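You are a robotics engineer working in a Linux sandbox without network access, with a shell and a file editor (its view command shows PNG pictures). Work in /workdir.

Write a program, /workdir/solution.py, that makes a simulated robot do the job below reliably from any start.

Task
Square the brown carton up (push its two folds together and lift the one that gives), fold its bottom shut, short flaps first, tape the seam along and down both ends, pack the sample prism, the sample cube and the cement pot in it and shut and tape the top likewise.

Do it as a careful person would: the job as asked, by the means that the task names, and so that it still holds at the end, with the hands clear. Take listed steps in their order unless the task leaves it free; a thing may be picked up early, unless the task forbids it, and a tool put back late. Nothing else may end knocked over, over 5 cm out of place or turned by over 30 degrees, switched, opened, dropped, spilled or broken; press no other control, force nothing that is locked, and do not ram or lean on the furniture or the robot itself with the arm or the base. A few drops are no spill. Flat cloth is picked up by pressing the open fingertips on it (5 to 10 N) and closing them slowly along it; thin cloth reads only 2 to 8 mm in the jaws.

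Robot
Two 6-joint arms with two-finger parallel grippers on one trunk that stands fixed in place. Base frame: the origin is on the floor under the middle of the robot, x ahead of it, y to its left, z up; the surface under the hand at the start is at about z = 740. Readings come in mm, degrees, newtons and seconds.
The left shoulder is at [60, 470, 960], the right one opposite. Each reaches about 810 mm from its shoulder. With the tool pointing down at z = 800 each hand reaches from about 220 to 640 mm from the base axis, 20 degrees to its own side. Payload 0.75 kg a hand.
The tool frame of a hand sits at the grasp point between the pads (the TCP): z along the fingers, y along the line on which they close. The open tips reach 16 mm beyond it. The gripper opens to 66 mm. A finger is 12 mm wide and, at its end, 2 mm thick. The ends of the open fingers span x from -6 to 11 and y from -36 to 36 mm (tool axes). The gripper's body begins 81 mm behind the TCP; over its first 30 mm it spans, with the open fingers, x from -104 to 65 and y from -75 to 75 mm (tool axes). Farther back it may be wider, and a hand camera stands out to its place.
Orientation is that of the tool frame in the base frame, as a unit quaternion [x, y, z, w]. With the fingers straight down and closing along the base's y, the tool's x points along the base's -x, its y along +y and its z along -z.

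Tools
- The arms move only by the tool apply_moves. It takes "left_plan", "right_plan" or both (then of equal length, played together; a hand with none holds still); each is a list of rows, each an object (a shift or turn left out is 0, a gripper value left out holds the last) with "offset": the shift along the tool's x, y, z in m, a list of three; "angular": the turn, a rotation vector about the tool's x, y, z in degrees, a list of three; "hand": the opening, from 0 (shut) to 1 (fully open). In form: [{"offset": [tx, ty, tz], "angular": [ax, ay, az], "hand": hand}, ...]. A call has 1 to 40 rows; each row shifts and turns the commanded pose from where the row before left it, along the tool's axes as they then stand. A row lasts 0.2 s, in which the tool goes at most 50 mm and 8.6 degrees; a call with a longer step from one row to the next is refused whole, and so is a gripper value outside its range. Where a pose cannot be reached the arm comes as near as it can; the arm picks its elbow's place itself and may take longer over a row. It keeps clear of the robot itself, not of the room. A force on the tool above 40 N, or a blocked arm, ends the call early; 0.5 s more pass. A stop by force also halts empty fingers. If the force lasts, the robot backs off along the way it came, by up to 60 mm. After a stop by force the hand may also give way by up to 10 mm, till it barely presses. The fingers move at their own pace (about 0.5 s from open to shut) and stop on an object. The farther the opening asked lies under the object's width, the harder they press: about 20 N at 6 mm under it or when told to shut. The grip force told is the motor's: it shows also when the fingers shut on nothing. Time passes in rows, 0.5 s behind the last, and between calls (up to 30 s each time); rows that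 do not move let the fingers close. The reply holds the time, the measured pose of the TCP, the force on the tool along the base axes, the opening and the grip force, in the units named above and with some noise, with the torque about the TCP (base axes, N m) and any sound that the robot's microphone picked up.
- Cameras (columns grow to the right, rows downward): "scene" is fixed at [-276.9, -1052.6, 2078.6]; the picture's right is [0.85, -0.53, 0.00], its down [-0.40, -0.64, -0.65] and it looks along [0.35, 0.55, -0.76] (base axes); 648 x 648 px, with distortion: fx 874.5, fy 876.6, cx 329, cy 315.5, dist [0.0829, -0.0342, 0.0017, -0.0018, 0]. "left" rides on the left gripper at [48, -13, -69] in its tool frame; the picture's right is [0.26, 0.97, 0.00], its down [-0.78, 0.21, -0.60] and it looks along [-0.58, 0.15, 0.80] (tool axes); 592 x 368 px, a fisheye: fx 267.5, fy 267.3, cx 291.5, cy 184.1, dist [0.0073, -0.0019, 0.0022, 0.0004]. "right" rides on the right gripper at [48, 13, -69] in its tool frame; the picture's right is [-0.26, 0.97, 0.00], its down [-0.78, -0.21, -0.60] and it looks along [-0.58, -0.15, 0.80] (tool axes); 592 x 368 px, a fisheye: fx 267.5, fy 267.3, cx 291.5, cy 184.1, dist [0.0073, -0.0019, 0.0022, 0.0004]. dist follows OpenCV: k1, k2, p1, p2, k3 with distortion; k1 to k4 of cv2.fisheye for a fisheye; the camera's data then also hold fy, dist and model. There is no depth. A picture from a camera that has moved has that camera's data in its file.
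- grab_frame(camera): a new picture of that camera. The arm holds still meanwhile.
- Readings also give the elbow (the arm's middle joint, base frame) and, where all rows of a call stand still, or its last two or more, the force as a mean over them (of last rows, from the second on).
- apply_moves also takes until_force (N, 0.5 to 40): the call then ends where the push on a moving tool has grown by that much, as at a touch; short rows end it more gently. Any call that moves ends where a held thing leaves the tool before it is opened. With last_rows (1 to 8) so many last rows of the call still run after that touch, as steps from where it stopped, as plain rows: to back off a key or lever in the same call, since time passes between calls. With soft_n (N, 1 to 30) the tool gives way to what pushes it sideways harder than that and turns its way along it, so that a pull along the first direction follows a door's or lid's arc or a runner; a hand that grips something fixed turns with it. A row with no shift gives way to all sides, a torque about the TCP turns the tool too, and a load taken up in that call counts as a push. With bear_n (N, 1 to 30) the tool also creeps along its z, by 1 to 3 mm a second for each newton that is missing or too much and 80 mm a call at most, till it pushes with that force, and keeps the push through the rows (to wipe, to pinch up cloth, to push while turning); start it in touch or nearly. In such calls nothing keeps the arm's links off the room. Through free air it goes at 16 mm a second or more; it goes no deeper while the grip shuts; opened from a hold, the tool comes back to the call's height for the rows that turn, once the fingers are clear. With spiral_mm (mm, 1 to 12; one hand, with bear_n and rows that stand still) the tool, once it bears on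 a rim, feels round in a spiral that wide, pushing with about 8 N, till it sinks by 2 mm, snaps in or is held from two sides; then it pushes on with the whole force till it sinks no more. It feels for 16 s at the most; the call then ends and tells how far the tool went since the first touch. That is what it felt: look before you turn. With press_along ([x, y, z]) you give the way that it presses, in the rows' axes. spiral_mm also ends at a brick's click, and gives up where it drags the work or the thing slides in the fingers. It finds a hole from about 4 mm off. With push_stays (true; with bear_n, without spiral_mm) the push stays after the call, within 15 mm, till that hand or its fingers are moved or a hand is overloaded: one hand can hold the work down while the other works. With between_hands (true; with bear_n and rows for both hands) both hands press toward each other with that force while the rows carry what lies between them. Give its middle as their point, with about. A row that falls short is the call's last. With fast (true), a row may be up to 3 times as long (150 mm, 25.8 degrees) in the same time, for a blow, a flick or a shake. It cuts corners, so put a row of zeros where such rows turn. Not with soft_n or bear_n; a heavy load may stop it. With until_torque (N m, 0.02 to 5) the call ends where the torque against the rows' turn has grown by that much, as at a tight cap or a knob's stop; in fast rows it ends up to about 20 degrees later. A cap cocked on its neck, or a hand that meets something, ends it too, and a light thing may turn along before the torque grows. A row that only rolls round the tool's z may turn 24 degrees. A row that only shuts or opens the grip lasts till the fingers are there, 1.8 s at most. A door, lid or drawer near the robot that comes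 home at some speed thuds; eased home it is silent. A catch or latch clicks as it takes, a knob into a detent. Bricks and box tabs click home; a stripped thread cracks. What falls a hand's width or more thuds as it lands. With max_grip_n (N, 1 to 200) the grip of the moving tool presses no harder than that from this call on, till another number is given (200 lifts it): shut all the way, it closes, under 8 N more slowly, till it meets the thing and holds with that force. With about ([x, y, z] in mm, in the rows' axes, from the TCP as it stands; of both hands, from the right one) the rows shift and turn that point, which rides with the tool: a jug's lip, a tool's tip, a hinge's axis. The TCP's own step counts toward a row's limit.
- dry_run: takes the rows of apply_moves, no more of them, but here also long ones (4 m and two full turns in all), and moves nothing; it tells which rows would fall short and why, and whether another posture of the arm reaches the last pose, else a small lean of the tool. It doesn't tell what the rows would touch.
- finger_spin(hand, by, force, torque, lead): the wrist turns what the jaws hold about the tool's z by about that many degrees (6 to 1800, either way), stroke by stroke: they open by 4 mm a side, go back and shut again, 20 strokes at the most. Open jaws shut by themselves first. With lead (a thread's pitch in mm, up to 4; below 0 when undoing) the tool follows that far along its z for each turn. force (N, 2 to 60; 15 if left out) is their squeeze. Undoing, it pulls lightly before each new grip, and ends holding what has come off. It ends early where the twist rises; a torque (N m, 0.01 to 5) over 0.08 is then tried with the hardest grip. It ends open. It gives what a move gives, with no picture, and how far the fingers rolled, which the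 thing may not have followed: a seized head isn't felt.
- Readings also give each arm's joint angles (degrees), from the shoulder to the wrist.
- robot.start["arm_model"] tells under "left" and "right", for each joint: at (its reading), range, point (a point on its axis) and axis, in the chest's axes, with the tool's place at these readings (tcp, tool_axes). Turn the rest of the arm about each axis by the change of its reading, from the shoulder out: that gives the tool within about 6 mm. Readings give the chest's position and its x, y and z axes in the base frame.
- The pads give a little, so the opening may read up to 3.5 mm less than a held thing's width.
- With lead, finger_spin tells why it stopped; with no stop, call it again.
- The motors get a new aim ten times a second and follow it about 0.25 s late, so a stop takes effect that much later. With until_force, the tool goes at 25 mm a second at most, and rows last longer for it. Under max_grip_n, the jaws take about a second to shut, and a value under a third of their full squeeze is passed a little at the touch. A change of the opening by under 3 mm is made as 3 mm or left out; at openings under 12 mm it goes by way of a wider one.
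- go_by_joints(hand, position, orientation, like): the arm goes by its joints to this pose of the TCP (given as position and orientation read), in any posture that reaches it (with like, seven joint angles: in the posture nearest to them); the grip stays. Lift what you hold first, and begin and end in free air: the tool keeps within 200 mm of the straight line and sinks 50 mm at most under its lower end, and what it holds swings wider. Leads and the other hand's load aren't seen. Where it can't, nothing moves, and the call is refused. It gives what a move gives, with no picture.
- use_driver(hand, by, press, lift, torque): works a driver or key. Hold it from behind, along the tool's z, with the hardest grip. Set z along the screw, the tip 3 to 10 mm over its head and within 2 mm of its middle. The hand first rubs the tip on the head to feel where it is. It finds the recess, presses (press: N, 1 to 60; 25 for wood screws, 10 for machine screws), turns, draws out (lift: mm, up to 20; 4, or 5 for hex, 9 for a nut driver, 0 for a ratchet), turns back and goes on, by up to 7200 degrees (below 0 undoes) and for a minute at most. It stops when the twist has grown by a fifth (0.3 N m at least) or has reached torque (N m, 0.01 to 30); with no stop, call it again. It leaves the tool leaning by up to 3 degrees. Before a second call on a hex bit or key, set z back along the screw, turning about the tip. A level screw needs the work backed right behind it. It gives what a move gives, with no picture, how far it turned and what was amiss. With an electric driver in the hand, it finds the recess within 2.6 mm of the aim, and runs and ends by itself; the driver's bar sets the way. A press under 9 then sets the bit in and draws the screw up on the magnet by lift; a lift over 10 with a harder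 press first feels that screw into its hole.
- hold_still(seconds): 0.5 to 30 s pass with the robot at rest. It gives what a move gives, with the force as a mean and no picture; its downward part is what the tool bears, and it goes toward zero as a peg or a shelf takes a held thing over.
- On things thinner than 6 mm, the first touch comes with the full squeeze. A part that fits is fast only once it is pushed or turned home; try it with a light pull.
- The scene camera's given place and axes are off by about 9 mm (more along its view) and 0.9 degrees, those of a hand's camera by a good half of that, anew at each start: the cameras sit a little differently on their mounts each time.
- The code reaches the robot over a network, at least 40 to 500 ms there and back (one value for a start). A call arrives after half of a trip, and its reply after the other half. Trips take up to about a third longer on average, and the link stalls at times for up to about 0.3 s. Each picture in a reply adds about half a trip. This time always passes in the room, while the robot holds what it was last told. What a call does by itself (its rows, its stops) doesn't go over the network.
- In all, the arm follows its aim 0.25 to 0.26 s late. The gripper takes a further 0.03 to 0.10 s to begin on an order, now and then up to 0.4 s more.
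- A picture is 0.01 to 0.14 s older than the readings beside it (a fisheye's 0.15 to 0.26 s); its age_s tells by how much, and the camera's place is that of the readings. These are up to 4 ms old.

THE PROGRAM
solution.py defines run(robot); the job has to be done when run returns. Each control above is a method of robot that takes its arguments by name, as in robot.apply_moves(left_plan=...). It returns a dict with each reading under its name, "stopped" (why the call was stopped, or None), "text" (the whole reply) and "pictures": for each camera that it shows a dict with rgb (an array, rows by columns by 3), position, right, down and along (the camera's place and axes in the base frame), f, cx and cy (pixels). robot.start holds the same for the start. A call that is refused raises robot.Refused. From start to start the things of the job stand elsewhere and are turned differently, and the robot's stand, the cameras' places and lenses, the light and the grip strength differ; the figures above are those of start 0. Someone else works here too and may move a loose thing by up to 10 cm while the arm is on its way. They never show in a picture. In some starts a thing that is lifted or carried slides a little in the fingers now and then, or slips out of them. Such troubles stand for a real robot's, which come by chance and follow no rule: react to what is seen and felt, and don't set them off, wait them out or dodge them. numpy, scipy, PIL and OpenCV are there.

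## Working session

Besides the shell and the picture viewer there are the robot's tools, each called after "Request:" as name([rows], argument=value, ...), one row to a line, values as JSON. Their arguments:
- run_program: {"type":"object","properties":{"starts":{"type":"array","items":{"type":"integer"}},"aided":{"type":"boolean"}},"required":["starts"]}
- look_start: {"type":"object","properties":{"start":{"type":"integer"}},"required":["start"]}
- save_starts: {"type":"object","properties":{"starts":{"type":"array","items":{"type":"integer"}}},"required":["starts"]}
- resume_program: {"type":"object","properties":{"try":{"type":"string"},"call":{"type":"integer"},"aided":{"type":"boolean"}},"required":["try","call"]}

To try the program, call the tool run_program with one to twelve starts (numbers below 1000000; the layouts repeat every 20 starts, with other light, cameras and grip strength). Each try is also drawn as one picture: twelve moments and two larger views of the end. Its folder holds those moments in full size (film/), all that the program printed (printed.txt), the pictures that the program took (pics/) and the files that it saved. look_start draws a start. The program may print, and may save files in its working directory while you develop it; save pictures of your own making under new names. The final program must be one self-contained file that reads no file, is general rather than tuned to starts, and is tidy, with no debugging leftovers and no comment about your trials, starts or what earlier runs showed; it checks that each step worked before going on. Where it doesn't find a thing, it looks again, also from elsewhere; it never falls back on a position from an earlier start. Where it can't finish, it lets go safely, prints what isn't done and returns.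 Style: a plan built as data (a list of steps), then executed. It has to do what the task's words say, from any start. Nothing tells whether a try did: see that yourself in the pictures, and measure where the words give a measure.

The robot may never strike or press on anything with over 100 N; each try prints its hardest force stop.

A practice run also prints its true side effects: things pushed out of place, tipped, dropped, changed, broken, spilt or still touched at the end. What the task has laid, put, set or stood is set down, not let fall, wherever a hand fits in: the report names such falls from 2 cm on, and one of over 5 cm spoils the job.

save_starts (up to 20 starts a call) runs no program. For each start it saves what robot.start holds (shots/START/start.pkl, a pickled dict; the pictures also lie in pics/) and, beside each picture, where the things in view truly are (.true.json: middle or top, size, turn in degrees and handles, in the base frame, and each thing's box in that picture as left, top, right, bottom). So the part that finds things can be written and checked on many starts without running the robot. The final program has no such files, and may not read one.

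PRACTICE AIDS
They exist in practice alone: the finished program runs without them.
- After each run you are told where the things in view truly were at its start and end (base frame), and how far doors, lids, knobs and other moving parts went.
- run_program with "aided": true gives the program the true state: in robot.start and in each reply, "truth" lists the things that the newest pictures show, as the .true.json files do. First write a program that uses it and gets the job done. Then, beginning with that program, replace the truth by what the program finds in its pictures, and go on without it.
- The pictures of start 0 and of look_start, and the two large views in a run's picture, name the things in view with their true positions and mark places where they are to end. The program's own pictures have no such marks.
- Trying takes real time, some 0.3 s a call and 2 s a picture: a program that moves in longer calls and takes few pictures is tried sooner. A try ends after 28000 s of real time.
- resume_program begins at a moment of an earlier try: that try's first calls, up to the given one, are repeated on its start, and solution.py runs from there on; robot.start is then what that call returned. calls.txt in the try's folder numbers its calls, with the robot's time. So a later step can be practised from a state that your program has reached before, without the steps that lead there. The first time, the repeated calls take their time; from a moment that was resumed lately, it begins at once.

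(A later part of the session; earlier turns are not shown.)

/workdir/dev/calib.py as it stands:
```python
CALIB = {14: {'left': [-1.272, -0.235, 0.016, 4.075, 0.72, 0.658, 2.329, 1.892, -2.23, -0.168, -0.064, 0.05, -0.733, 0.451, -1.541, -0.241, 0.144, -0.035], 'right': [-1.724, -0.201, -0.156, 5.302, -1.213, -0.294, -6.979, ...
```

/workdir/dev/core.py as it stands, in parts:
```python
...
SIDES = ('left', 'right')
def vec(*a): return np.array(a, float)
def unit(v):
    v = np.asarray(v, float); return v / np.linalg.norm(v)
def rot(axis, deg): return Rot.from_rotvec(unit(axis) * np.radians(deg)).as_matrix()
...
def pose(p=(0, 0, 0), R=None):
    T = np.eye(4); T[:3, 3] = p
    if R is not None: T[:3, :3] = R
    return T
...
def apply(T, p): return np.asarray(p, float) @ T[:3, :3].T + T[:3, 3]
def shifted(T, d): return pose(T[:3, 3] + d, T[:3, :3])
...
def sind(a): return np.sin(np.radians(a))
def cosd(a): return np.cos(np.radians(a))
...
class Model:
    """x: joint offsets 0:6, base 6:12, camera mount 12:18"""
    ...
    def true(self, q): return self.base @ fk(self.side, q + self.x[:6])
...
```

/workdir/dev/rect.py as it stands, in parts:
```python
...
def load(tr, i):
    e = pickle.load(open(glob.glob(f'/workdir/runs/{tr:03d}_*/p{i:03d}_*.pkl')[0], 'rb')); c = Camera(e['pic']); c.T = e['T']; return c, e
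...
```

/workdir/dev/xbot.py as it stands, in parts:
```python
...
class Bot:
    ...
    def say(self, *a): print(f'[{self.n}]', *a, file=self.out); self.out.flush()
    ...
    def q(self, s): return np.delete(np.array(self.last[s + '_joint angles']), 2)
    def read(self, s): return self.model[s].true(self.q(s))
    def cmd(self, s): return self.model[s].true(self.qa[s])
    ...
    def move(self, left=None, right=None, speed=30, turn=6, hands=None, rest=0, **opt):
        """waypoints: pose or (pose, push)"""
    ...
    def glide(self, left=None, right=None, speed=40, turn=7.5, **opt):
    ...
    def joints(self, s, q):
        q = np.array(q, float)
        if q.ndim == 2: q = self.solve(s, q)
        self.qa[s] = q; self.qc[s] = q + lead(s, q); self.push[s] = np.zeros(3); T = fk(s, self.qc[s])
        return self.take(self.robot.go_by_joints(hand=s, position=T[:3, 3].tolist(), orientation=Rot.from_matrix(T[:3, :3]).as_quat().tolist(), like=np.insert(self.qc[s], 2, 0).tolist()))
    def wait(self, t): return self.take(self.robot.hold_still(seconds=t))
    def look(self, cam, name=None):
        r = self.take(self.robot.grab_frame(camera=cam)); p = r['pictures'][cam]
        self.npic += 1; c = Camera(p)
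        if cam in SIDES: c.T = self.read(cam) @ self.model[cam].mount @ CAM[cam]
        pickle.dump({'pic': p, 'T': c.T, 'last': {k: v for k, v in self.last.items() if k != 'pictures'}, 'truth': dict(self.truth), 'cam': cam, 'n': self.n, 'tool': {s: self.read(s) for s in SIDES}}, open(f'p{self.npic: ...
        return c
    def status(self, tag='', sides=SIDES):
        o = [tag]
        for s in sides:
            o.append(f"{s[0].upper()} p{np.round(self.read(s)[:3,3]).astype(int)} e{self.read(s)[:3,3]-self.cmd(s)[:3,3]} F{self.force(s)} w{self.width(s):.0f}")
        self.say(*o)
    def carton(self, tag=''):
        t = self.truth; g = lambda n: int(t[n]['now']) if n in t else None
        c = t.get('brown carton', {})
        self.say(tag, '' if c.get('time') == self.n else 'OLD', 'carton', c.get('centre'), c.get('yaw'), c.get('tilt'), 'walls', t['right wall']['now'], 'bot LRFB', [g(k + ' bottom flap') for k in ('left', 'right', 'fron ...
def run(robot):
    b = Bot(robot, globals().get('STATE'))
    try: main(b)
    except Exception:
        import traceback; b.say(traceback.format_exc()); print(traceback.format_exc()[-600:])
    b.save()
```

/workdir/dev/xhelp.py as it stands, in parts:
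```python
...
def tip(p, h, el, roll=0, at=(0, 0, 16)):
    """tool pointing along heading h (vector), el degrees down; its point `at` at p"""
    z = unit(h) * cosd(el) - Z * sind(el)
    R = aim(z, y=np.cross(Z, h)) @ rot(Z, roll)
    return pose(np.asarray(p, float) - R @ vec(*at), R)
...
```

View /workdir/runs/023_start14/film.png

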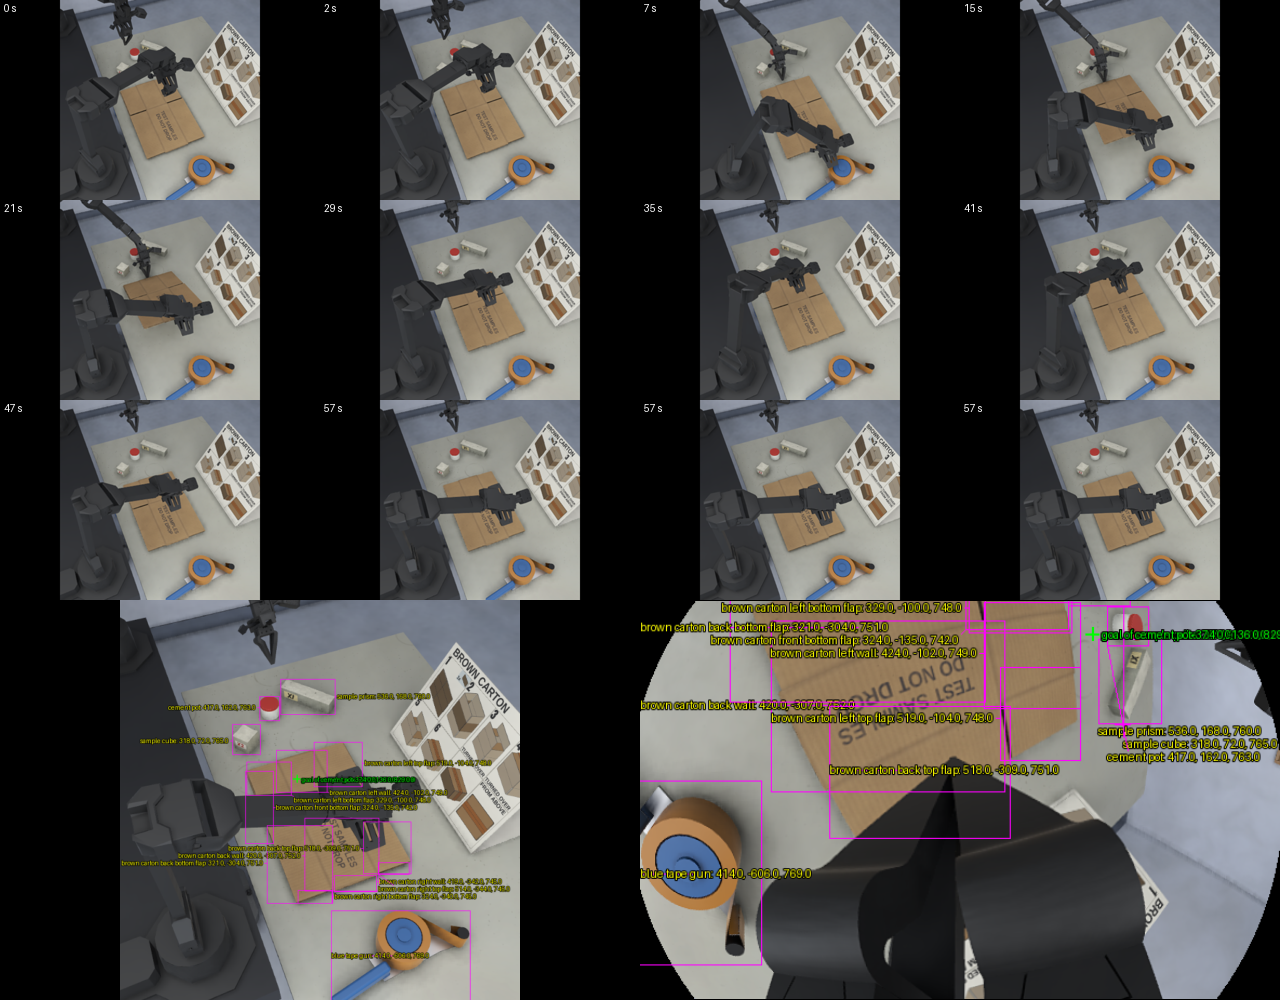

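```bash
cd /workdir && cat > dev/x14.py <<'EOF'
START = 14
def servo(b, s, T, F=np.zeros(3), axes=(0,1,2), n=3):
    A = T.copy()
    for i in range(n):
        b.move(**{s: (A, F)}, rest=1, speed=10)
        e = b.read(s)[:3, 3] - T[:3, 3]; e = np.array([e[k] if k in axes else 0 for k in range(3)])
        if np.linalg.norm(e) < .5: break
        A = shifted(A, -e)
    return A[:3, 3] - T[:3, 3]
def main(b):
    for s in SIDES: b.joints(s, b.q(s) + vec(0, -5, 0, 0, 0, 0))
    first = True
    for el, h, f in [(70, h, 15) for h in (7, 9, 11, 13)] + [(70, h, 25) for h in (7, 9, 11, 13)] + [(90, 3, 15), (90, 3, 25), (100, 3, 15), (100, 3, 25)]:
        b.look('scene')
        g = b.truth['brown carton']; C = pose((*g['centre'][:2], 740), rot(Z, g['yaw'])); u = C[:3, 0]
        P = lambda a, z, v=0: apply(C, (a, v, z))
        L = lambda a, z, el=50: tip(P(a, z), u, el, roll=-90, at=(2.5, 0, 16)); R = lambda a, z, el=70: tip(P(a, z), -u, el, roll=90, at=(2.5, 0, 16))
        if first:
            b.glide(left=L(-150, 120), right=R(320, 120), hands={'left': 0, 'right': 0})
            b.move(left=L(-150, 15), right=R(320, 20), rest=2)
            b.move(left=(L(-140, 0), -5*Z), right=(R(310, 0), -5*Z), rest=2, speed=8); b.status('table'); b.say(apply(b.read('left'), (2.5, 0, 16)), apply(b.read('right'), (2.5, 0, 16)))
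            first = False
        b.move(left=L(-135, 3), right=R(305, h, el), rest=1)
        d = servo(b, 'right', R(298, h, el), axes=(2,))
        b.move(left=(L(-122, 1), 2*u), right=(shifted(R(292, h, el), d), -2*u), rest=1, speed=8)
        b.move(left=(L(-122, 0), 2*u-6*Z), rest=1, speed=8)
        b.move(left=(L(-122, 0), f*u - 6*Z), right=(shifted(R(292, h, el), d), -f*u), rest=2, speed=8)
        z0 = apply(b.read('right'), (2.5, 0, 16)) - P(0, 0); w0 = b.truth['right wall']['now']; l0 = apply(b.read('left'), (2.5, 0, 16)) - P(0, 0)
        out = []
        for dz in (10, 25, 45):
            b.move(left=(L(-122, 0), f*u - 6*Z), right=(shifted(R(292 - dz*dz/340, h + dz, el), d), -f*u), rest=2, speed=8)
            out.append((b.truth['right wall']['now'], b.truth['brown carton']['tilt']))
        b.say('el', el, 'h', h, 'f', f, 'tipR', z0, 'tipL', l0, w0, out)
        b.move(left=(L(-122, 0), 3*u - 6*Z), right=(R(292, h, el), -3*u), rest=1, speed=8)
        b.move(left=L(-135, 3), right=R(305, h, el), rest=1)
EOF
dev/go dev/x14.py
```

```text
Traceback (most recent call last):
  File "/workdir/dev/mk.py", line 6, in <module>
    src += open('dev/' + sys.argv[1]).read()
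           ~~~~^^^^^^^^^^^^^^^^^^^^^^
FileNotFoundError: [Errno 2] No such file or directory: 'dev/dev/x14.py'
```

```bash
cd /workdir && dev/go x14.py; cat dev/mk.py dev/dry.py
```

```text
#!/usr/bin/env python3
"""mk.py exp.py [try [call]]: builds solution.py from core, xbot, helpers and the experiment"""
import sys, pickle, glob, os
os.chdir('/workdir')
src = ''.join(open(f'dev/{f}.py').read() for f in ('core', 'calib', 'xbot', 'xhelp'))
src += open('dev/' + sys.argv[1]).read()
if len(sys.argv) > 2:
    d = glob.glob(f'runs/{int(sys.argv[2]):03d}_*')[0]
    log = pickle.load(open(d + '/log.pkl', 'rb'))
    e = log[-1] if len(sys.argv) < 4 else [x for x in log if x['n'] == int(sys.argv[3])][-1]
    src += f"\nSTATE = pickle.loads({pickle.dumps({k: e[k] for k in ('n', 'qc', 'qa', 'push', 'truth', 'mem')})!r})\n"
    print(d, 'call', e['n'])
open('solution.py', 'w').write(src)
#!/usr/bin/env python3
"""dry.py: runs solution.py on a fake robot that follows its commands (checks reach)"""
import sys, os, pickle, glob, numpy as np
os.chdir('/workdir/tmp')
G = {'DRY': 1}; exec(open('../solution.py').read(), G)
S = G['START']; st = pickle.load(open(f'../shots/{S}/start.pkl', 'rb'))
tr = pickle.load(open(f'../dev/truth{S}.pkl', 'rb'))
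class Fake:
    class Refused(Exception): pass
    def __init__(self):
        self.start = dict(st)
        self.q = {s: np.delete(np.array(st[s + '_joint angles']), 2) for s in G['SIDES']}
        if 'STATE' in G: self.q = dict(G['STATE']['qa']); self.start = self.reply()
        else: self.start['truth'] = tr
        self.T = {s: G['fk'](s, G['STATE']['qc'][s] if 'STATE' in G else self.q[s] + G['lead'](s, self.q[s])) for s in self.q}
    def reply(self):
        r = {k: v for k, v in st.items() if k not in ('pictures', 'truth')}; r['stopped'] = None
        for s, q in self.q.items():
            r[s + '_joint angles'] = np.insert(q, 2, 0).tolist(); r[s + '_position'] = G['fk'](s, q)[:3, 3].tolist()
        return r
    def apply_moves(self, left_plan=None, right_plan=None, **o):
        for s, p in (('left', left_plan), ('right', right_plan)):
            for row in p or []:
                d = np.array(row.get('offset', (0, 0, 0))) * 1000; a = np.array(row.get('angular', (0, 0, 0)), float)
                assert np.linalg.norm(d) <= 50 and np.linalg.norm(a) <= 8.6, f'step {d} {a}'
                self.T[s] = self.T[s] @ G['pose'](d, G['from_rotvec'](a))
                q = G['Model'](s).joints(self.T[s], self.q[s]); assert q is not None, 'reach'
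                self.q[s] = q - G['lead'](s, q)
        return self.reply()
    def go_by_joints(self, hand, position, orientation, like):
        q = np.delete(np.array(like), 2); self.T[hand] = G['fk'](hand, q); self.q[hand] = q - G['lead'](hand, q); return self.reply()
    def hold_still(self, seconds): return self.reply()
    def grab_frame(self, camera): return {'pictures': {camera: st['pictures'][camera]}}
G['run'](Fake())
for f in glob.glob('p[0-9]*.pkl'): os.remove(f)
```

Request:
run_program(starts=[14], aided=true)

```text
start 14: the program ran to its end; ended at 202 s after 158 calls; force stops 1, the hardest at 40 N; side effects: sp carton left is still touched; picture: runs/024_start14/film.png
truly, at the start (base frame, mm): brown carton middle [400.0, -165.0, 742.0], turned -90.0 degrees; sample prism middle [536.0, 168.0, 760.0], turned -50.0 degrees; brown carton inside top [350.0, -165.0, 828.0], turned -90.0 degrees; sample cube middle [318.0, 72.0, 765.0], turned -53.0 degrees; cement pot middle [417.0, 162.0, 763.0], turned 175.0 degrees; brown carton back wall middle [400.0, -335.0, 752.0], turned to 178.0 degrees (shut 90.0, open 0.0); brown carton right wall middle [400.0, -370.0, 745.0], turned to 2.0 degrees (shut 90.0, open 0.0); brown carton back top flap middle [499.0, -335.0, 752.0], turned to 0.0 degrees (shut 90.0, open 0.0); brown carton back bottom flap middle [301.0, -335.0, 752.0], turned to 0.0 degrees (shut 90.0, open 0.0); brown carton right top flap middle [495.0, -370.0, 745.0], turned to -0.0 degrees (shut 90.0, open 0.0); brown carton right bottom flap middle [305.0, -370.0, 745.0], turned to -0.0 degrees (shut 90.0, open 0.0); brown carton left wall middle [400.0, -130.0, 749.0], turned to 2.0 degrees (shut 90.0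, open 0.0); brown carton front top flap middle [499.0, -165.0, 742.0], turned to 0.0 degrees (shut 90.0, open 0.0); brown carton front bottom flap middle [301.0, -165.0, 742.0], turned to 0.0 degrees (shut 90.0, open 0.0); brown carton left top flap middle [495.0, -130.0, 749.0], turned to 0.0 degrees (shut 90.0, open 0.0); brown carton left bottom flap middle [305.0, -130.0, 749.0], turned to 0.0 degrees (shut 90.0, open 0.0)
truly, at the end (base frame, mm): brown carton middle [371.0, -74.0, 742.0], turned -85.0 degrees; sample prism middle [536.0, 168.0, 760.0], turned -50.0 degrees; brown carton inside top [322.0, -78.0, 828.0], turned -85.0 degrees; sample cube middle [273.0, 62.0, 765.0], turned -91.0 degrees; cement pot middle [422.0, 175.0, 763.0], turned -162.0 degrees; brown carton left wall middle [368.0, -39.0, 749.0], turned to 2.0 degrees (shut 90.0, open 0.0); brown carton left bottom flap middle [273.0, -48.0, 749.0], turned to 0.0 degrees (shut 90.0, open 0.0); brown carton left top flap middle [463.0, -30.0, 749.0], turned to 0.0 degrees (shut 90.0, open 0.0); brown carton front bottom flap middle [273.0, -83.0, 742.0], turned to 0.1 degrees (shut 90.0, open 0.0); brown carton front top flap middle [470.0, -64.0, 742.0], turned to 0.0 degrees (shut 90.0, open 0.0); brown carton right wall middle [391.0, -278.0, 745.0], turned to 2.0 degrees (shut 90.0, open 0.0); brown carton right top flap middle [485.0, -269.0, 745.0], turned to -0.0 degrees (shut 90.0, open 0.0); brown carton right bottom flap middle [296.0, -287.0, 745.0], turned to -0.0 degrees (shut 90.0, open 0.0); blue tape gun middle [416.0, -632.0, 769.0], turned 16.0 degrees; brown carton back wall middle [387.0, -243.0, 752.0], turned to 178.0 degrees (shut 90.0, open 0.0); brown carton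 back top flap middle [486.0, -234.0, 752.0], turned to 0.0 degrees (shut 90.0, open 0.0)
truly, parts that move: brown carton back wall turns from 90 (shut) to 0 (open) degrees: 178 at the start, 161.8 to 178 on the way, 178 at the end; brown carton right wall turns from 90 (shut) to 0 (open) degrees: 2 at the start, 2 to 18.2 on the way, 2 at the end; brown carton back top flap turns from 90 (shut) to 0 (open) degrees: 0 at the start, 0 to 0 on the way, 0 at the end; brown carton back bottom flap turns from 90 (shut) to 0 (open) degrees: 0 at the start, 0 to 0 on the way, 0 at the end; brown carton right top flap turns from 90 (shut) to 0 (open) degrees: -0 at the start, -0 to -0 on the way, -0 at the end; brown carton right bottom flap turns from 90 (shut) to 0 (open) degrees: -0 at the start, -0 to -0 on the way, -0 at the end; brown carton left wall turns from 90 (shut) to 0 (open) degrees: 2 at the start, 2 to 18.2 on the way, 2 at the end; brown carton front top flap turns from 90 (shut) to 0 (open) degrees: 0 at the start, 0 to 0 on the way, 0 at the end
```

```bash
cd /workdir && dev/lg
```

```text
[6] table L p[404  -8 752] e[1.2 6.4 0. ] F[-8.1 12.6 15.8] w0 R p[ 404 -484  757] e[ 1.5 -3.1  2.1] F[-2.3 -1.5  9.3] w0
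[6] [401.1 -18.5 740. ] [ 401.6 -478.1  742.1]
[16] el 70 h 7 f 15 tipR [   0.6 -291.     8.6] tipL [ -3.9 119.4   2. ] 2.0 [(5.3, 0), (10.9, 0), (18.2, 0)]
[29] el 70 h 9 f 15 tipR [   0.5 -291.2    7.8] tipL [ -3.  119.8   0.1] 2.1 [(2.1, 0), (2.1, 0), (2.1, 0)]
[40] el 70 h 11 f 15 tipR [   1.6 -290.4   10.4] tipL [ -3.8 120.1   0.5] 2.1 [(2.1, 0), (2.1, 0), (2.1, 0)]
[53] el 70 h 13 f 15 tipR [   3.2 -290.4   12. ] tipL [ -3.6 120.4   0.5] 2.1 [(2.1, 0), (2.1, 0), (2.1, 0)]
[63]   ! {'stopped': 'stopped in row 5 (right hand): the arm was blocked; the commanded pose is now the measured one'}
[66] el 70 h 7 f 25 tipR [   4.  -291.2    6.5] tipL [ -1.7 118.8   3.2] 2.1 [(2.1, 0), (2.1, 0), (2.1, 0)]
[75]   ! {'stopped': 'stopped in row 4 (left hand): the force on the tool passed its limit at 40 N (the readings are from after the '}
[76]   ! {'stopped': 'stopped in row 13 (left hand): the arm was blocked; the commanded pose is now the measured one'}
[78] el 70 h 9 f 25 tipR [ -21.7 -256.2   10.6] tipL [ 53.4 164.    1. ] 2.0 [(3.4, 0), (7.7, 1), (15.1, 1)]
[91] el 70 h 11 f 25 tipR [   7.8 -295.8   10.8] tipL [-58.2  76.4  17.8] 2.0 [(2.3, 0), (2.3, 0), (2.3, 0)]
[104] el 70 h 13 f 25 tipR [  14.3 -293.4   12.5] tipL [-53.5  79.4  15.7] 2.0 [(2.0, 0), (2.0, 0), (2.0, 0)]
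[117] el 90 h 3 f 15 tipR [  23.6 -329.2    1.9] tipL [-34.2  96.4  11.1] 2.0 [(2.0, 0), (2.0, 0), (2.0, 0)]
[130] el 90 h 3 f 25 tipR [  31.8 -304.4    1.8] tipL [-49.8  84.1  14.9] 2.0 [(2.1, 0), (2.1, 0), (2.1, 0)]
[143] el 100 h 3 f 15 tipR [  31.9 -327.     1.9] tipL [-33.   98.9  11.7] 2.0 [(2.0, 0), (2.0, 0), (2.0, 0)]
[156] el 100 h 3 f 25 tipR [  32.4 -307.5    1.5] tipL [-45.   81.1  18.8] 2.0 [(2.0, 0), (2.0, 0), (2.0, 0)]
```

```bash
cd /workdir && cat > dev/dump.py <<'EOF'
#!/usr/bin/env python3
"""dump.py try a b: poses, forces and carton state per call"""
import sys, pickle, glob
exec(open('/workdir/dev/core.py').read()); exec(open('/workdir/dev/calib.py').read())
d = sorted(glob.glob(f'/workdir/runs/{int(sys.argv[1]):03d}_*'))[0]; S = int(d.split('start')[1])
M = {s: Model(s, CALIB[S][s]) for s in SIDES}
for e in pickle.load(open(d + '/log.pkl', 'rb')):
    if int(sys.argv[2]) <= e['n'] <= int(sys.argv[3]) and 'left_position' in e['r']:
        r = e['r']; o = []
        for s in SIDES:
            T = M[s].true(np.delete(np.array(r[s + '_joint angles']), 2)); o += [s[0], apply(T, (2.5, 0, 16)), np.array(r.get(s + '_mean force', r[s + '_force']))]
        t = e['truth']; c = t['brown carton']
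        print(e['n'], *o, c['centre'], c['tilt'], c['time'] == e['n'], t['right wall']['now'], t['right wall']['centre'], t['right wall']['time'] == e['n'])
EOF
python3 dev/dump.py 24 9 42
```

```text
9 l [401.2 -28.5 742.6] [-1.8  3.6  2. ] r [ 398.8 -463.3  746.1] [ 2.   0.  -2.6] [400.0, -165.0, 742.0] 0 True 2.0 [400.0, -370.0, 745.0] True
10 l [401.7 -29.  743.2] [-2.8  2.4  1.4] r [ 398.8 -463.1  746.8] [ 2.6 -0.5 -2.6] [400.0, -165.0, 742.0] 0 True 2.0 [400.0, -370.0, 745.0] True
11 l [394.8 -44.9 742.9] [-3.7  5.7  3. ] r [ 399.  -455.1  748.4] [ 2.5 -1.6 -3.7] [400.0, -164.0, 742.0] 0 True 2.0 [400.0, -369.0, 745.0] True
12 l [396.4 -45.  742.4] [-4.1  6.3 10.8] r [ 399.  -455.7  748.4] [ 2.3 -2.3 -2.6] [401.0, -164.0, 742.0] 0 True 2.0 [400.0, -370.0, 745.0] True
13 l [396.1 -45.6 742. ] [-3.6 20.1 11.9] r [ 400.6 -456.   748.6] [  3.3 -16.6   0.2] [401.0, -165.0, 742.0] 0 True 2.0 [401.0, -370.0, 745.0] True
14 l [396.5 -45.7 742. ] [-2.2 19.4 11.2] r [ 402.2 -455.9  757.7] [  2.6 -17.4  -3.2] [402.0, -165.0, 742.0] 0 True 5.3 [402.0, -370.0, 750.0] True
15 l [396.9 -46.1 742.6] [-2.3 18.6 11. ] r [ 401.7 -453.8  774.3] [  2.8 -15.2  -2.3] [402.0, -165.0, 742.0] 0 True 10.9 [402.0, -369.0, 758.0] True
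16 l [397.3 -46.1 742.6] [-1.7 17.8 10.4] r [ 400.3 -448.8  795.6] [  1.1 -15.6  -0.6] [401.0, -165.0, 742.0] 0 True 18.2 [401.0, -367.0, 768.0] True
17 l [397.4 -46.9 742.7] [-2.8  6.2 12.1] r [ 402.3 -457.3  749.3] [ 0.6 -3.9  2.8] [402.0, -166.0, 742.0] 0 True 2.1 [403.0, -371.0, 745.0] True
18 l [394.4 -38.6 741. ] [ 3.  -7.8  2.3] r [ 399.8 -469.4  747. ] [-3.5  0.8  0.6] [402.0, -166.0, 742.0] 0 True 2.1 [403.0, -371.0, 745.0] True
20 l [394.7 -37.5 740.8] [-1.3 -2.3  2.4] r [ 400.2 -470.5  748. ] [-3.3  0.1 -0.3] [402.0, -166.0, 742.0] 0 True 2.1 [403.0, -371.0, 745.0] False
21 l [394.3 -37.2 740.6] [-0.8 -0.2  1.8] r [ 401.6 -466.   748.3] [-0.2 -1.2  1.3] [402.0, -166.0, 742.0] 0 True 2.1 [403.0, -371.0, 745.0] False
22 l [401.4 -32.7 740.7] [-0.6 -1.   0.6] r [ 401.6 -465.4  748.3] [-0.7 -0.5  0.3] [402.0, -166.0, 742.0] 0 True 2.1 [403.0, -371.0, 745.0] False
23 l [401.4 -32.7 740.7] [-1.2 -0.8  1.5] r [ 401.6 -465.4  748.3] [-0.8 -0.2 -0.5] [402.0, -166.0, 742.0] 0 True 2.1 [403.0, -371.0, 745.0] False
24 l [398.1 -45.3 740.7] [-3.4  5.8  2.4] r [ 401.7 -456.2  748.6] [ 2.6 -2.  -1.1] [402.0, -165.0, 742.0] 0 True 2.1 [403.0, -371.0, 745.0] False
25 l [398.7 -45.3 740.6] [-4.   4.6  9.7] r [ 402.1 -456.4  748.5] [ 3.4 -2.7 -1.3] [402.0, -165.0, 742.0] 0 True 2.1 [403.0, -371.0, 745.0] False
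26 l [399.  -46.2 740.1] [-1.1 18.1  8.9] r [ 402.5 -457.2  747.8] [  2.6 -16.4  -0.3] [403.0, -165.0, 742.0] 0 True 2.1 [403.0, -371.0, 745.0] False
27 l [399.3 -46.4 740.3] [-0.3 16.9  8.6] r [ 403.2 -456.5  756.6] [  2.7 -16.3  -2.4] [403.0, -166.0, 742.0] 0 True 2.1 [403.0, -371.0, 745.0] False
28 l [399.3 -46.6 740.4] [-0.5 16.5  9.1] r [ 403.8 -455.   772.9] [  2.6 -15.6  -1.8] [403.0, -166.0, 742.0] 0 True 2.1 [403.0, -371.0, 745.0] False
29 l [399.3 -46.6 740.4] [-0.4 17.2  9.7] r [ 402.7 -450.8  792.4] [  0.5 -15.7  -0.4] [403.0, -166.0, 742.0] 0 True 2.1 [403.0, -371.0, 745.0] False
30 l [399.4 -46.7 740.7] [-1.6  5.  14. ] r [ 405.2 -457.3  752.7] [ 0.7 -4.1  1.4] [403.0, -166.0, 742.0] 0 True 2.1 [403.0, -371.0, 745.0] False
31 l [396.1 -38.  741.1] [ 4.5 -7.5  1.1] r [ 400.3 -470.9  749.4] [-3.5  0.4  0.4] [403.0, -166.0, 742.0] 0 True 2.1 [403.0, -371.0, 745.0] False
33 l [396.1 -37.3 740.5] [-0.4 -3.5  1.2] r [ 401.1 -470.9  750.7] [-2.   0.7  0.6] [403.0, -166.0, 742.0] 0 True 2.1 [403.0, -371.0, 745.0] False
34 l [395.7 -37.  740.2] [-0.5 -2.9  1.4] r [ 401.8 -465.5  751. ] [-0.3 -0.2 -0.5] [403.0, -166.0, 742.0] 0 True 2.1 [403.0, -371.0, 745.0] False
35 l [398.9 -45.6 741.5] [-3.4  4.2  2. ] r [ 403.2 -456.5  750.6] [ 2.2 -2.  -0.4] [403.0, -165.0, 742.0] 0 True 2.1 [403.0, -371.0, 745.0] False
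36 l [399.6 -45.3 741.1] [-1.4  4.2 12.1] r [ 403.2 -456.5  750.6] [ 1.2 -2.3  0.2] [403.0, -165.0, 742.0] 0 True 2.1 [403.0, -371.0, 745.0] False
37 l [399.2 -45.9 740.5] [ 0.7 15.2  8.1] r [ 404.6 -456.4  750.4] [  0.5 -14.9   1.9] [404.0, -165.0, 742.0] 0 True 2.1 [403.0, -371.0, 745.0] False
38 l [399.2 -45.9 740.5] [-0.  16.4  8.5] r [ 404.1 -455.6  757.9] [  3.6 -15.7  -3.2] [404.0, -165.0, 742.0] 0 True 2.1 [403.0, -371.0, 745.0] False
39 l [399.2 -45.9 740.5] [ 0.1 16.2  8.5] r [ 404.3 -454.3  772.6] [  3.1 -15.1  -1.9] [403.0, -165.0, 742.0] 0 True 2.1 [403.0, -371.0, 745.0] False
40 l [399.2 -45.9 740.5] [-0.1 17.2  8. ] r [ 402.2 -449.3  793.2] [  0.8 -15.2  -0. ] [403.0, -165.0, 742.0] 0 True 2.1 [403.0, -371.0, 745.0] False
41 l [399.2 -46.5 741. ] [-1.1  3.8  8.8] r [ 403.2 -456.7  754.6] [-1.1 -3.4  1.8] [404.0, -166.0, 742.0] 0 True 2.1 [403.0, -371.0, 745.0] False
42 l [396.6 -39.8 740.8] [ 2.5 -5.5  1.9] r [ 402.3 -470.9  753.1] [-3.5  1.5  1.4] [404.0, -166.0, 742.0] 0 True 2.1 [403.0, -371.0, 745.0] False
```

```bash
cd /workdir
python3 - <<'EOF'
s = open('/workdir/dev/xbot.py').read()
a = s.index("    def carton(self"); b = s.index("def run(robot)")
s = s[:a] + '''    def wall(self):
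        t = self.truth
        k = max(('right wall', 'left wall', 'back wall'), key=lambda k: t[k]['time'] if k in t else -1)
        return (180 - t[k]['now'] if k == 'back wall' else t[k]['now']), t[k]['time'] == self.n
    def carton(self, tag=''):
        t = self.truth; g = lambda n: (str(int(t[n]['now'])) + ('' if t[n]['time'] == self.n else '?')) if n in t else '-'
        c = t.get('brown carton', {}); w, live = self.wall()
        self.say(tag, '' if c.get('time') == self.n else 'OLD', 'carton', *[int(x) for x in c.get('centre')], 'yaw', c.get('yaw'), 'tilt', c.get('tilt'), 'walls', round(w, 1), '' if live else '?', 'bot LRFB', *[g(k + ' bottom flap') for k in ('left', 'right', 'front', 'back')], 'top', *[g(k + ' top flap') for k in ('left', 'right', 'front', 'back')])
    def servo(self, s, T, F=np.zeros(3), axes=(0, 1, 2), n=3):
        A = T.copy()
        for i in range(n):
            self.move(**{s: (A, F)}, rest=1, speed=10)
            e = self.read(s)[:3, 3] - T[:3, 3]; e = np.array([e[k] if k in axes else 0 for k in range(3)])
            if np.linalg.norm(e) < .7: break
            A = shifted(A, -e)
        return A[:3, 3] - T[:3, 3]
''' + s[b:]
open('/workdir/dev/xbot.py', 'w').write(s)
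EOF
cat > dev/x13.py <<'EOF'
START = 14
def main(b):
    C = pose((400, -165, 740), rot(Z, -90)); u = C[:3, 0]
    P = lambda a, z, v=0: apply(C, (a, v, z))
    L = lambda a, z, el=50: tip(P(a, z), u, el, roll=-90, at=(2.5, 0, 16)); R = lambda a, z, el=70: tip(P(a, z), -u, el, roll=90, at=(2.5, 0, 16))
    for s in SIDES: b.joints(s, b.q(s) + vec(0, -5, 0, 0, 0, 0))
    b.look('scene')
    b.glide(left=L(-150, 120), right=R(320, 120), hands={'left': 0, 'right': 0})
    b.move(left=L(-150, 15), right=R(320, 20), rest=2)
    b.move(left=L(-140, 2), right=R(310, 10), rest=2)
    d = b.servo('right', R(298, 10.5), axes=(2,))
    b.move(left=(L(-122, 1), 2*u), right=(shifted(R(292, 10.5), d), -2*u), rest=2, speed=8)
    b.move(left=(L(-122, 0), 2*u-6*Z), rest=1, speed=8)
    b.move(left=(L(-122, 0), 15*u-6*Z), right=(shifted(R(292, 10.5), d), -15*u), rest=2, speed=8); b.status('squeeze')
    arc = lambda th, r=170: vec(122 + r*cosd(th), 4.5 + r*sind(th))
    for part in (((5, 15), (10, 14)), ((15, 12), (20, 10), (30, 8), (40, 6)), ((50, 5), (60, 4), (70, 3), (78, 3))):
        Ls, Rs = [], []
        for th, f in part:
            c = arc(th); d = unit(c - (-120, 4)); Ls.append((L(-122, 0), f*d[0]*u - 6*Z)); Rs.append((R(*c, 70 - th*0.1), -f * (d[0]*u + d[1]*Z)))
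        b.move(left=Ls, right=Rs, speed=8); b.status(); b.carton()
    b.move(right=(R(*arc(88), 62), -u - 6*Z), rest=1, speed=8); b.carton()
    b.move(left=[L(-140, 20), L(-160, 100), L(-260, 200)], speed=20); b.carton()
    for th in range(100, 151, 10):
        b.move(right=(R(*arc(th), 62 + (th - 90) / 5), -u - 3*Z), rest=1, speed=8); b.status(f'th{th}', ['right']); b.carton()
    for th in range(140, 69, -10):
        b.move(right=R(*arc(th, 174), 62 + (th - 90) / 5), rest=1, speed=8); b.carton(f'back th{th}')
    b.move(right=shifted(b.cmd('right'), 60*Z + 30*u)); b.wait(5); b.look('scene'); b.carton()
EOF
dev/go x13.py
```

```text
(no output)
```

Request:
run_program(starts=[14], aided=true)

```text
start 14: the program ran to its end; ended at 56 s after 32 calls; force stops 1, the hardest at 40 N; side effects: sp carton right is still touched; picture: runs/025_start14/film.png
truly, at the start (base frame, mm): brown carton middle [400.0, -165.0, 742.0], turned -90.0 degrees; sample prism middle [536.0, 168.0, 760.0], turned -50.0 degrees; brown carton inside top [350.0, -165.0, 828.0], turned -90.0 degrees; sample cube middle [318.0, 72.0, 765.0], turned -53.0 degrees; cement pot middle [417.0, 162.0, 763.0], turned 175.0 degrees; brown carton back wall middle [400.0, -335.0, 752.0], turned to 178.0 degrees (shut 90.0, open 0.0); brown carton right wall middle [400.0, -370.0, 745.0], turned to 2.0 degrees (shut 90.0, open 0.0); brown carton back top flap middle [499.0, -335.0, 752.0], turned to 0.0 degrees (shut 90.0, open 0.0); brown carton back bottom flap middle [301.0, -335.0, 752.0], turned to 0.0 degrees (shut 90.0, open 0.0); brown carton right top flap middle [495.0, -370.0, 745.0], turned to -0.0 degrees (shut 90.0, open 0.0); brown carton right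 bottom flap middle [305.0, -370.0, 745.0], turned to -0.0 degrees (shut 90.0, open 0.0); brown carton left wall middle [400.0, -130.0, 749.0], turned to 2.0 degrees (shut 90.0, open 0.0); brown carton front top flap middle [499.0, -165.0, 742.0], turned to 0.0 degrees (shut 90.0, open 0.0); brown carton front bottom flap middle [301.0, -165.0, 742.0], turned to 0.0 degrees (shut 90.0, open 0.0); brown carton left top flap middle [495.0, -130.0, 749.0], turned to 0.0 degrees (shut 90.0, open 0.0); brown carton left bottom flap middle [305.0, -130.0, 749.0], turned to 0.0 degrees (shut 90.0, open 0.0)
truly, at the end (base frame, mm): brown carton middle [397.0, -340.0, 779.0], turned -88.0 degrees; sample prism middle [536.0, 168.0, 760.0], turned -50.0 degrees; brown carton inside top [347.0, -315.0, 861.0], turned -88.0 degrees; sample cube middle [318.0, 72.0, 765.0], turned -53.0 degrees; cement pot middle [417.0, 162.0, 763.0], turned 175.0 degrees; brown carton right wall middle [401.0, -415.0, 893.0], turned to 100.0 degrees (shut 90.0, open 0.0); brown carton right top flap middle [496.0, -412.0, 893.0], turned to 0.0 degrees (shut 90.0, open 0.0); brown carton back wall middle [395.0, -259.0, 932.0], turned to 80.0 degrees (shut 90.0, open 0.0); brown carton right bottom flap middle [306.0, -419.0, 893.0], turned to 0.0 degrees (shut 90.0, open 0.0); brown carton back top flap middle [494.0, -255.0, 932.0], turned to 0.0 degrees (shut 90.0, open 0.0); brown carton back bottom flap middle [296.0, -263.0, 933.0], turned to 0.0 degrees (shut 90.0, open 0.0); brown carton front top flap middle [496.0, -336.0, 778.0], turned to 0.4 degrees (shut 90.0, open 0.0); brown carton front bottom flap middle [299.0, -343.0, 779.0], turned to 0.5 degrees (shut 90.0, open 0.0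); brown carton left wall middle [392.0, -184.0, 818.0], turned to 100.0 degrees (shut 90.0, open 0.0); brown carton left top flap middle [487.0, -180.0, 818.0], turned to -0.0 degrees (shut 90.0, open 0.0); brown carton left bottom flap middle [297.0, -187.0, 818.0], turned to -0.0 degrees (shut 90.0, open 0.0)
truly, parts that move: brown carton back wall turns from 90 (shut) to 0 (open) degrees: 178 at the start, 45 to 178 on the way, 80 at the end; brown carton right wall turns from 90 (shut) to 0 (open) degrees: 2 at the start, 2 to 135 on the way, 100 at the end; brown carton back top flap turns from 90 (shut) to 0 (open) degrees: 0 at the start, 0 to 0 on the way, 0 at the end; brown carton back bottom flap turns from 90 (shut) to 0 (open) degrees: 0 at the start, 0 to 0 on the way, 0 at the end; brown carton right top flap turns from 90 (shut) to 0 (open) degrees: -0 at the start, -0 to -0 on the way, 0 at the end; brown carton right bottom flap turns from 90 (shut) to 0 (open) degrees: -0 at the start, -0 to -0 on the way, 0 at the end; brown carton left wall turns from 90 (shut) to 0 (open) degrees: 2 at the start, 2 to 135 on the way, 100 at the end; brown carton front top flap turns from 90 (shut) to 0 (open) degrees: 0 at the start, 0 to 0.4 on the way, 0.4 at the end
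```

```bash
cd /workdir && dev/lg
```

```text
[10] squeeze L p[399 -35 754] e[-3.  -2.5  1.9] F[-2.  19.1 11.1] w0 R p[ 404 -461  764] e[ 1.1  1.1 -1.8] F[  2.7 -16.7   0.3] w0
[11]  L p[400 -36 755] e[-2.6 -2.9  2.5] F[-2.6 17.9 12.3] w0 R p[ 404 -460  785] e[ 1.9  0.  -3.8] F[  2.9 -16.2  -0.9] w0
[11]   carton 401 -165 742 yaw -90.0 tilt 0 walls 8.8  bot LRFB 0 0 0 0 top 0 0 0? 0
[12]  L p[399 -35 752] e[-3.2 -2.4  0.2] F[-1.4  9.3 11.6] w0 R p[ 401 -427  863] e[-1.5 -3.4 -5.1] F[ 0.5 -7.1  0.4] w0
[12]   carton 400 -165 742 yaw -91.0 tilt 0 walls 37.6  bot LRFB 0 0 0 0 top 0 0 0 0
[13]  L p[400 -35 753] e[-2.3 -2.1  0.4] F[-4.8  8.2 12. ] w0 R p[ 403 -333  925] e[ 0.3 -3.2  0. ] F[ 0.9 -4.5  4.6] w0
[13]   carton 401 -166 742 yaw -90.0 tilt 0 walls 77.3  bot LRFB 0 0 0 0 top 0 0 0 0
[14]   carton 401 -166 743 yaw -90.0 tilt 0 walls 86.9  bot LRFB 0 0 0 0 top 0 0 0 0
[15]   carton 400 -166 742 yaw -90.0 tilt 0 walls 87.0  bot LRFB 0 0 0 0 top 0 0 0 0
[16] th100 R p[ 403 -266  928] e[ 0.3 -1.4  1.6] F[-2.  -2.6  4.4] w0
[16]   carton 400 -166 742 yaw -90.0 tilt 0 walls 99.5  bot LRFB 0 0 0 0 top 0 0 0 0
[17] th110 R p[ 402 -236  921] e[-0.1 -0.6  2.1] F[-0.8 -1.6  3.6] w0
[17]   carton 400 -166 742 yaw -91.0 tilt 0 walls 109.8  bot LRFB 0 0 0 0 top 0 0 0 0
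[18] th120 R p[ 400 -205  908] e[-2.5  2.7  1.4] F[-3.6 -0.4  3.7] w0
[18]   carton 400 -166 742 yaw -91.0 tilt 0 walls 120.9  bot LRFB 0 0 0 0 top 0 0 0 0
[19] th130 R p[ 399 -181  891] e[-4.   2.3  0.8] F[-2.5 -0.6  3.2] w0
[19]   carton 400 -166 742 yaw -91.0 tilt 0 walls 131.0  bot LRFB 0 0 0 0 top 0 0 0 0
[20] th140 R p[ 409 -167  882] e[ 6.3 -5.1 13. ] F[ -6.1 -10.   19.6] w0
[20]   carton 403 -161 742 yaw -90.0 tilt 0 walls 135.0  bot LRFB 0 0 0 0 top 0 0 0 0
[21]   ! {'stopped': 'stopped in row 5 (right hand): the force on the tool passed its limit at 40 N (the readings are from after the'}
[21] th150 R p[ 418 -148  881] e[3.2 2.4 7.5] F[ 0.2 -0.4 -0.2] w0
[21]   carton 413 -142 742 yaw -90.0 tilt 0 walls 134.9  bot LRFB 0 0 0 0 top 0 0 0 0
[22] back th140  carton 404 -149 742 yaw -88.0 tilt 0 walls 135.0  bot LRFB 0 0 0 0 top 0 0 0 0
[23] back th130  carton 399 -157 742 yaw -88.0 tilt 0 walls 128.0  bot LRFB 0 0 0 0 top 0 0 0 0
[24] back th120  carton 399 -158 743 yaw -88.0 tilt 1 walls 118.3  bot LRFB 0 0 0 0 top 0 0 0 0
[25] back th110  carton 399 -174 747 yaw -88.0 tilt 3 walls 111.6  bot LRFB 0 0 0 0 top 0 0 0 0
[26] back th100  carton 400 -205 751 yaw -88.0 tilt 5 walls 109.9  bot LRFB 0 0 0 0 top 0 0 0 0
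[27] back th90  carton 400 -232 753 yaw -88.0 tilt 5 walls 108.8  bot LRFB 0 0 0 0 top 0 0 0 0
[28] back th80  carton 400 -259 750 yaw -88.0 tilt 4 walls 108.1  bot LRFB 0 0 0 0 top 0 0 0 0
[29] back th70  carton 403 -283 748 yaw -89.0 tilt 3 walls 107.5  bot LRFB 0 0 0 0 top 0 0 0 0
[32]   carton 397 -340 779 yaw -88.0 tilt 18 walls 100.0  bot LRFB 0 0 0 0 top 0 0 0 0
```

```bash
cd /workdir && cat dev/show.py | head -40; ls runs/025_start14 runs/025_start14/film
```

```text
#!/usr/bin/env python3
"""show.py try [pattern or indices] : montage of the saved pictures -> tmp/s.png"""
import sys, pickle, glob, numpy as np, cv2
import os
if os.path.exists('/workdir/tmp/s.png'): os.remove('/workdir/tmp/s.png')
d = glob.glob(f'/workdir/runs/{int(sys.argv[1]):03d}_*')[0]
fs = sorted(glob.glob(d + '/p[0-9]*.pkl'))
args = sys.argv[2:]; scale = 1; cols = None; crop = None
sel = []
for a in args:
    if a.startswith('x'): scale = float(a[1:])
    elif a.startswith('c') and a[1:].isdigit(): cols = int(a[1:])
    elif a.startswith('@'): crop = [int(v) for v in a[1:].split(',')]
    elif a.isdigit(): sel += [f for f in fs if int(f.split('/')[-1][1:4]) == int(a)]
    elif '-' in a and a.replace('-', '').isdigit():
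        lo, hi = map(int, a.split('-')); sel += [f for f in fs if lo <= int(f.split('/')[-1][1:4]) <= hi]
    else: sel += [f for f in fs if a in f.split('/')[-1]]
fs = sel or fs
ims = []
for f in fs:
    e = pickle.load(open(f, 'rb')); im = e['pic']['rgb'][:, :, ::-1].copy()
    if crop: im = im[crop[1]:crop[3], crop[0]:crop[2]]
    im = cv2.resize(im, None, fx=scale, fy=scale, interpolation=cv2.INTER_CUBIC if scale > 1 else cv2.INTER_AREA)
    cv2.putText(im, f.split('/')[-1][1:-4] + f" [{e['n']}]", (5, 16), 0, 0.5, (0, 255, 255), 1); ims.append(im)
W = (cols or max(1, int(1900 / max(i.shape[1] for i in ims)))) * max(i.shape[1] for i in ims)
rows = [[]]
for im in ims:
    if sum(i.shape[1] for i in rows[-1]) + im.shape[1] > W: rows.append([])
    rows[-1].append(im)
W = max(sum(i.shape[1] for i in r) for r in rows)
out = []
for r in rows:
    h = max(i.shape[0] for i in r); c = np.zeros((h, W, 3), np.uint8); x = 0
    for i in r: c[:i.shape[0], x:x + i.shape[1]] = i; x += i.shape[1]
    out.append(c)
cv2.imwrite('/workdir/tmp/s.png', np.vstack(out))
runs/025_start14:
calls.txt
film
film.png
log.pkl
log.txt
p001_scene.pkl
p002_scene.pkl
pics
printed.txt
solution.py

runs/025_start14/film:
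00_0s.png
01_2s.png
02_7s.png
03_13s.png
04_21s.png
05_27s.png
06_38s.png
07_44s.png
08_50s.png
09_56s.png
10_56s.png
11_56s.png
```

View /workdir/runs/025_start14/film.png

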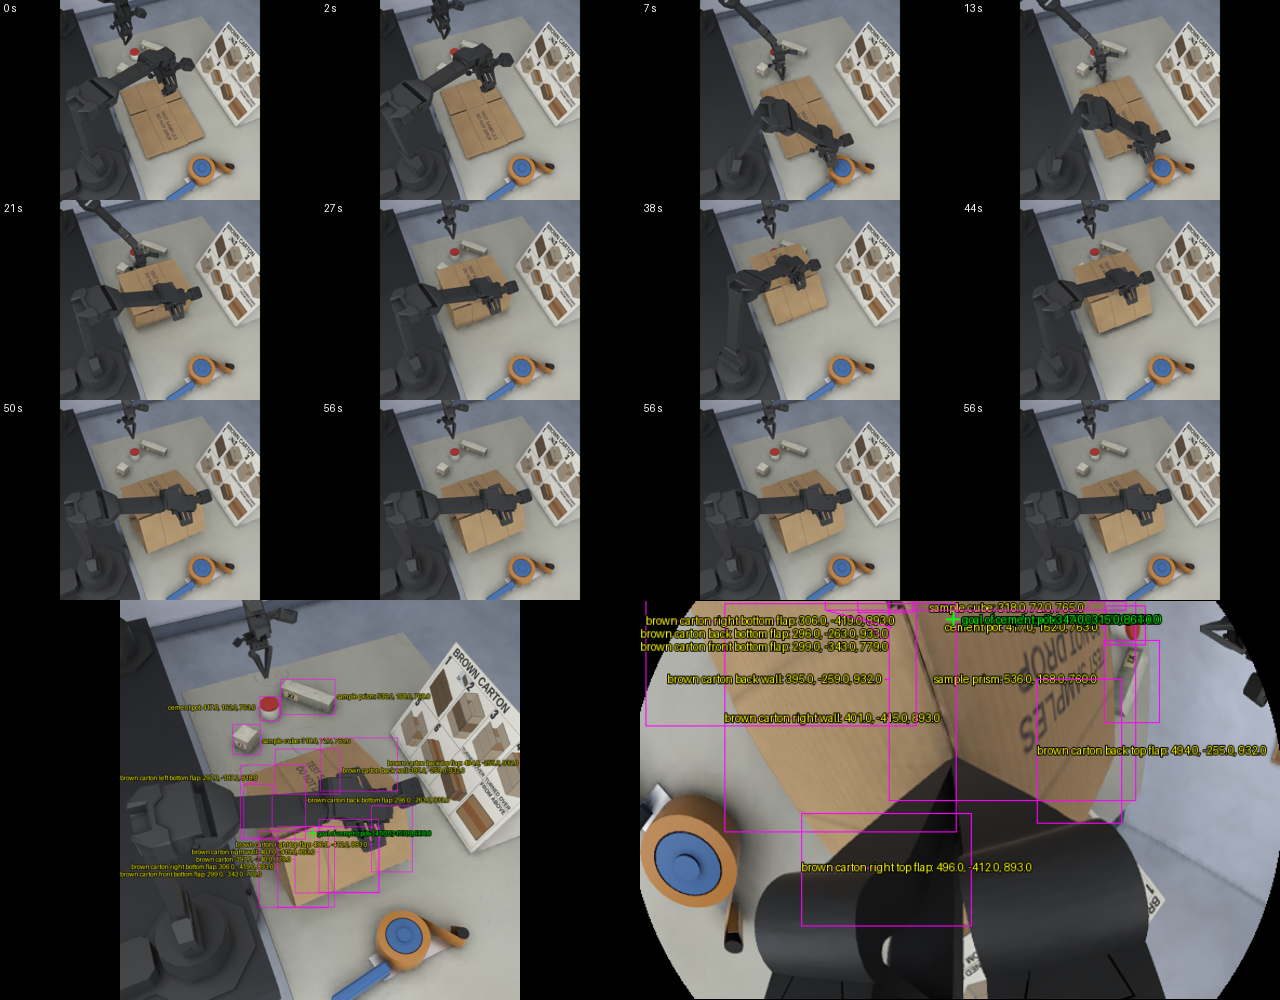

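```bash
cd /workdir && cat > dev/x15.py <<'EOF'
START = 14
def main(b):
    C = pose((400, -165, 740), rot(Z, -90)); u = C[:3, 0]
    P = lambda a, z, v=0: apply(C, (a, v, z))
    R = lambda a, z, el=70: tip(P(a, z), -u, el, roll=90, at=(2.5, 0, 16))
    arc = lambda th, r=170: vec(122 + r*cosd(th), 4.5 + r*sind(th))
    b.move(right=(R(*arc(135), 70), -u - 3*Z), rest=1, speed=8); b.status('135', ['right']); b.carton()
    for th in range(125, 59, -10):
        b.move(right=(R(*arc(th, 172), 62 + (th - 90) / 5), -Z), rest=1, speed=8); b.status('', ['right']); b.carton(f'back th{th}')
    b.move(right=shifted(b.cmd('right'), 60*Z + 30*u)); b.carton(); b.wait(5); b.look('scene'); b.carton(); b.wait(30); b.carton()
EOF
dev/go x15.py 25 19
```

```text
runs/025_start14 call 19
```

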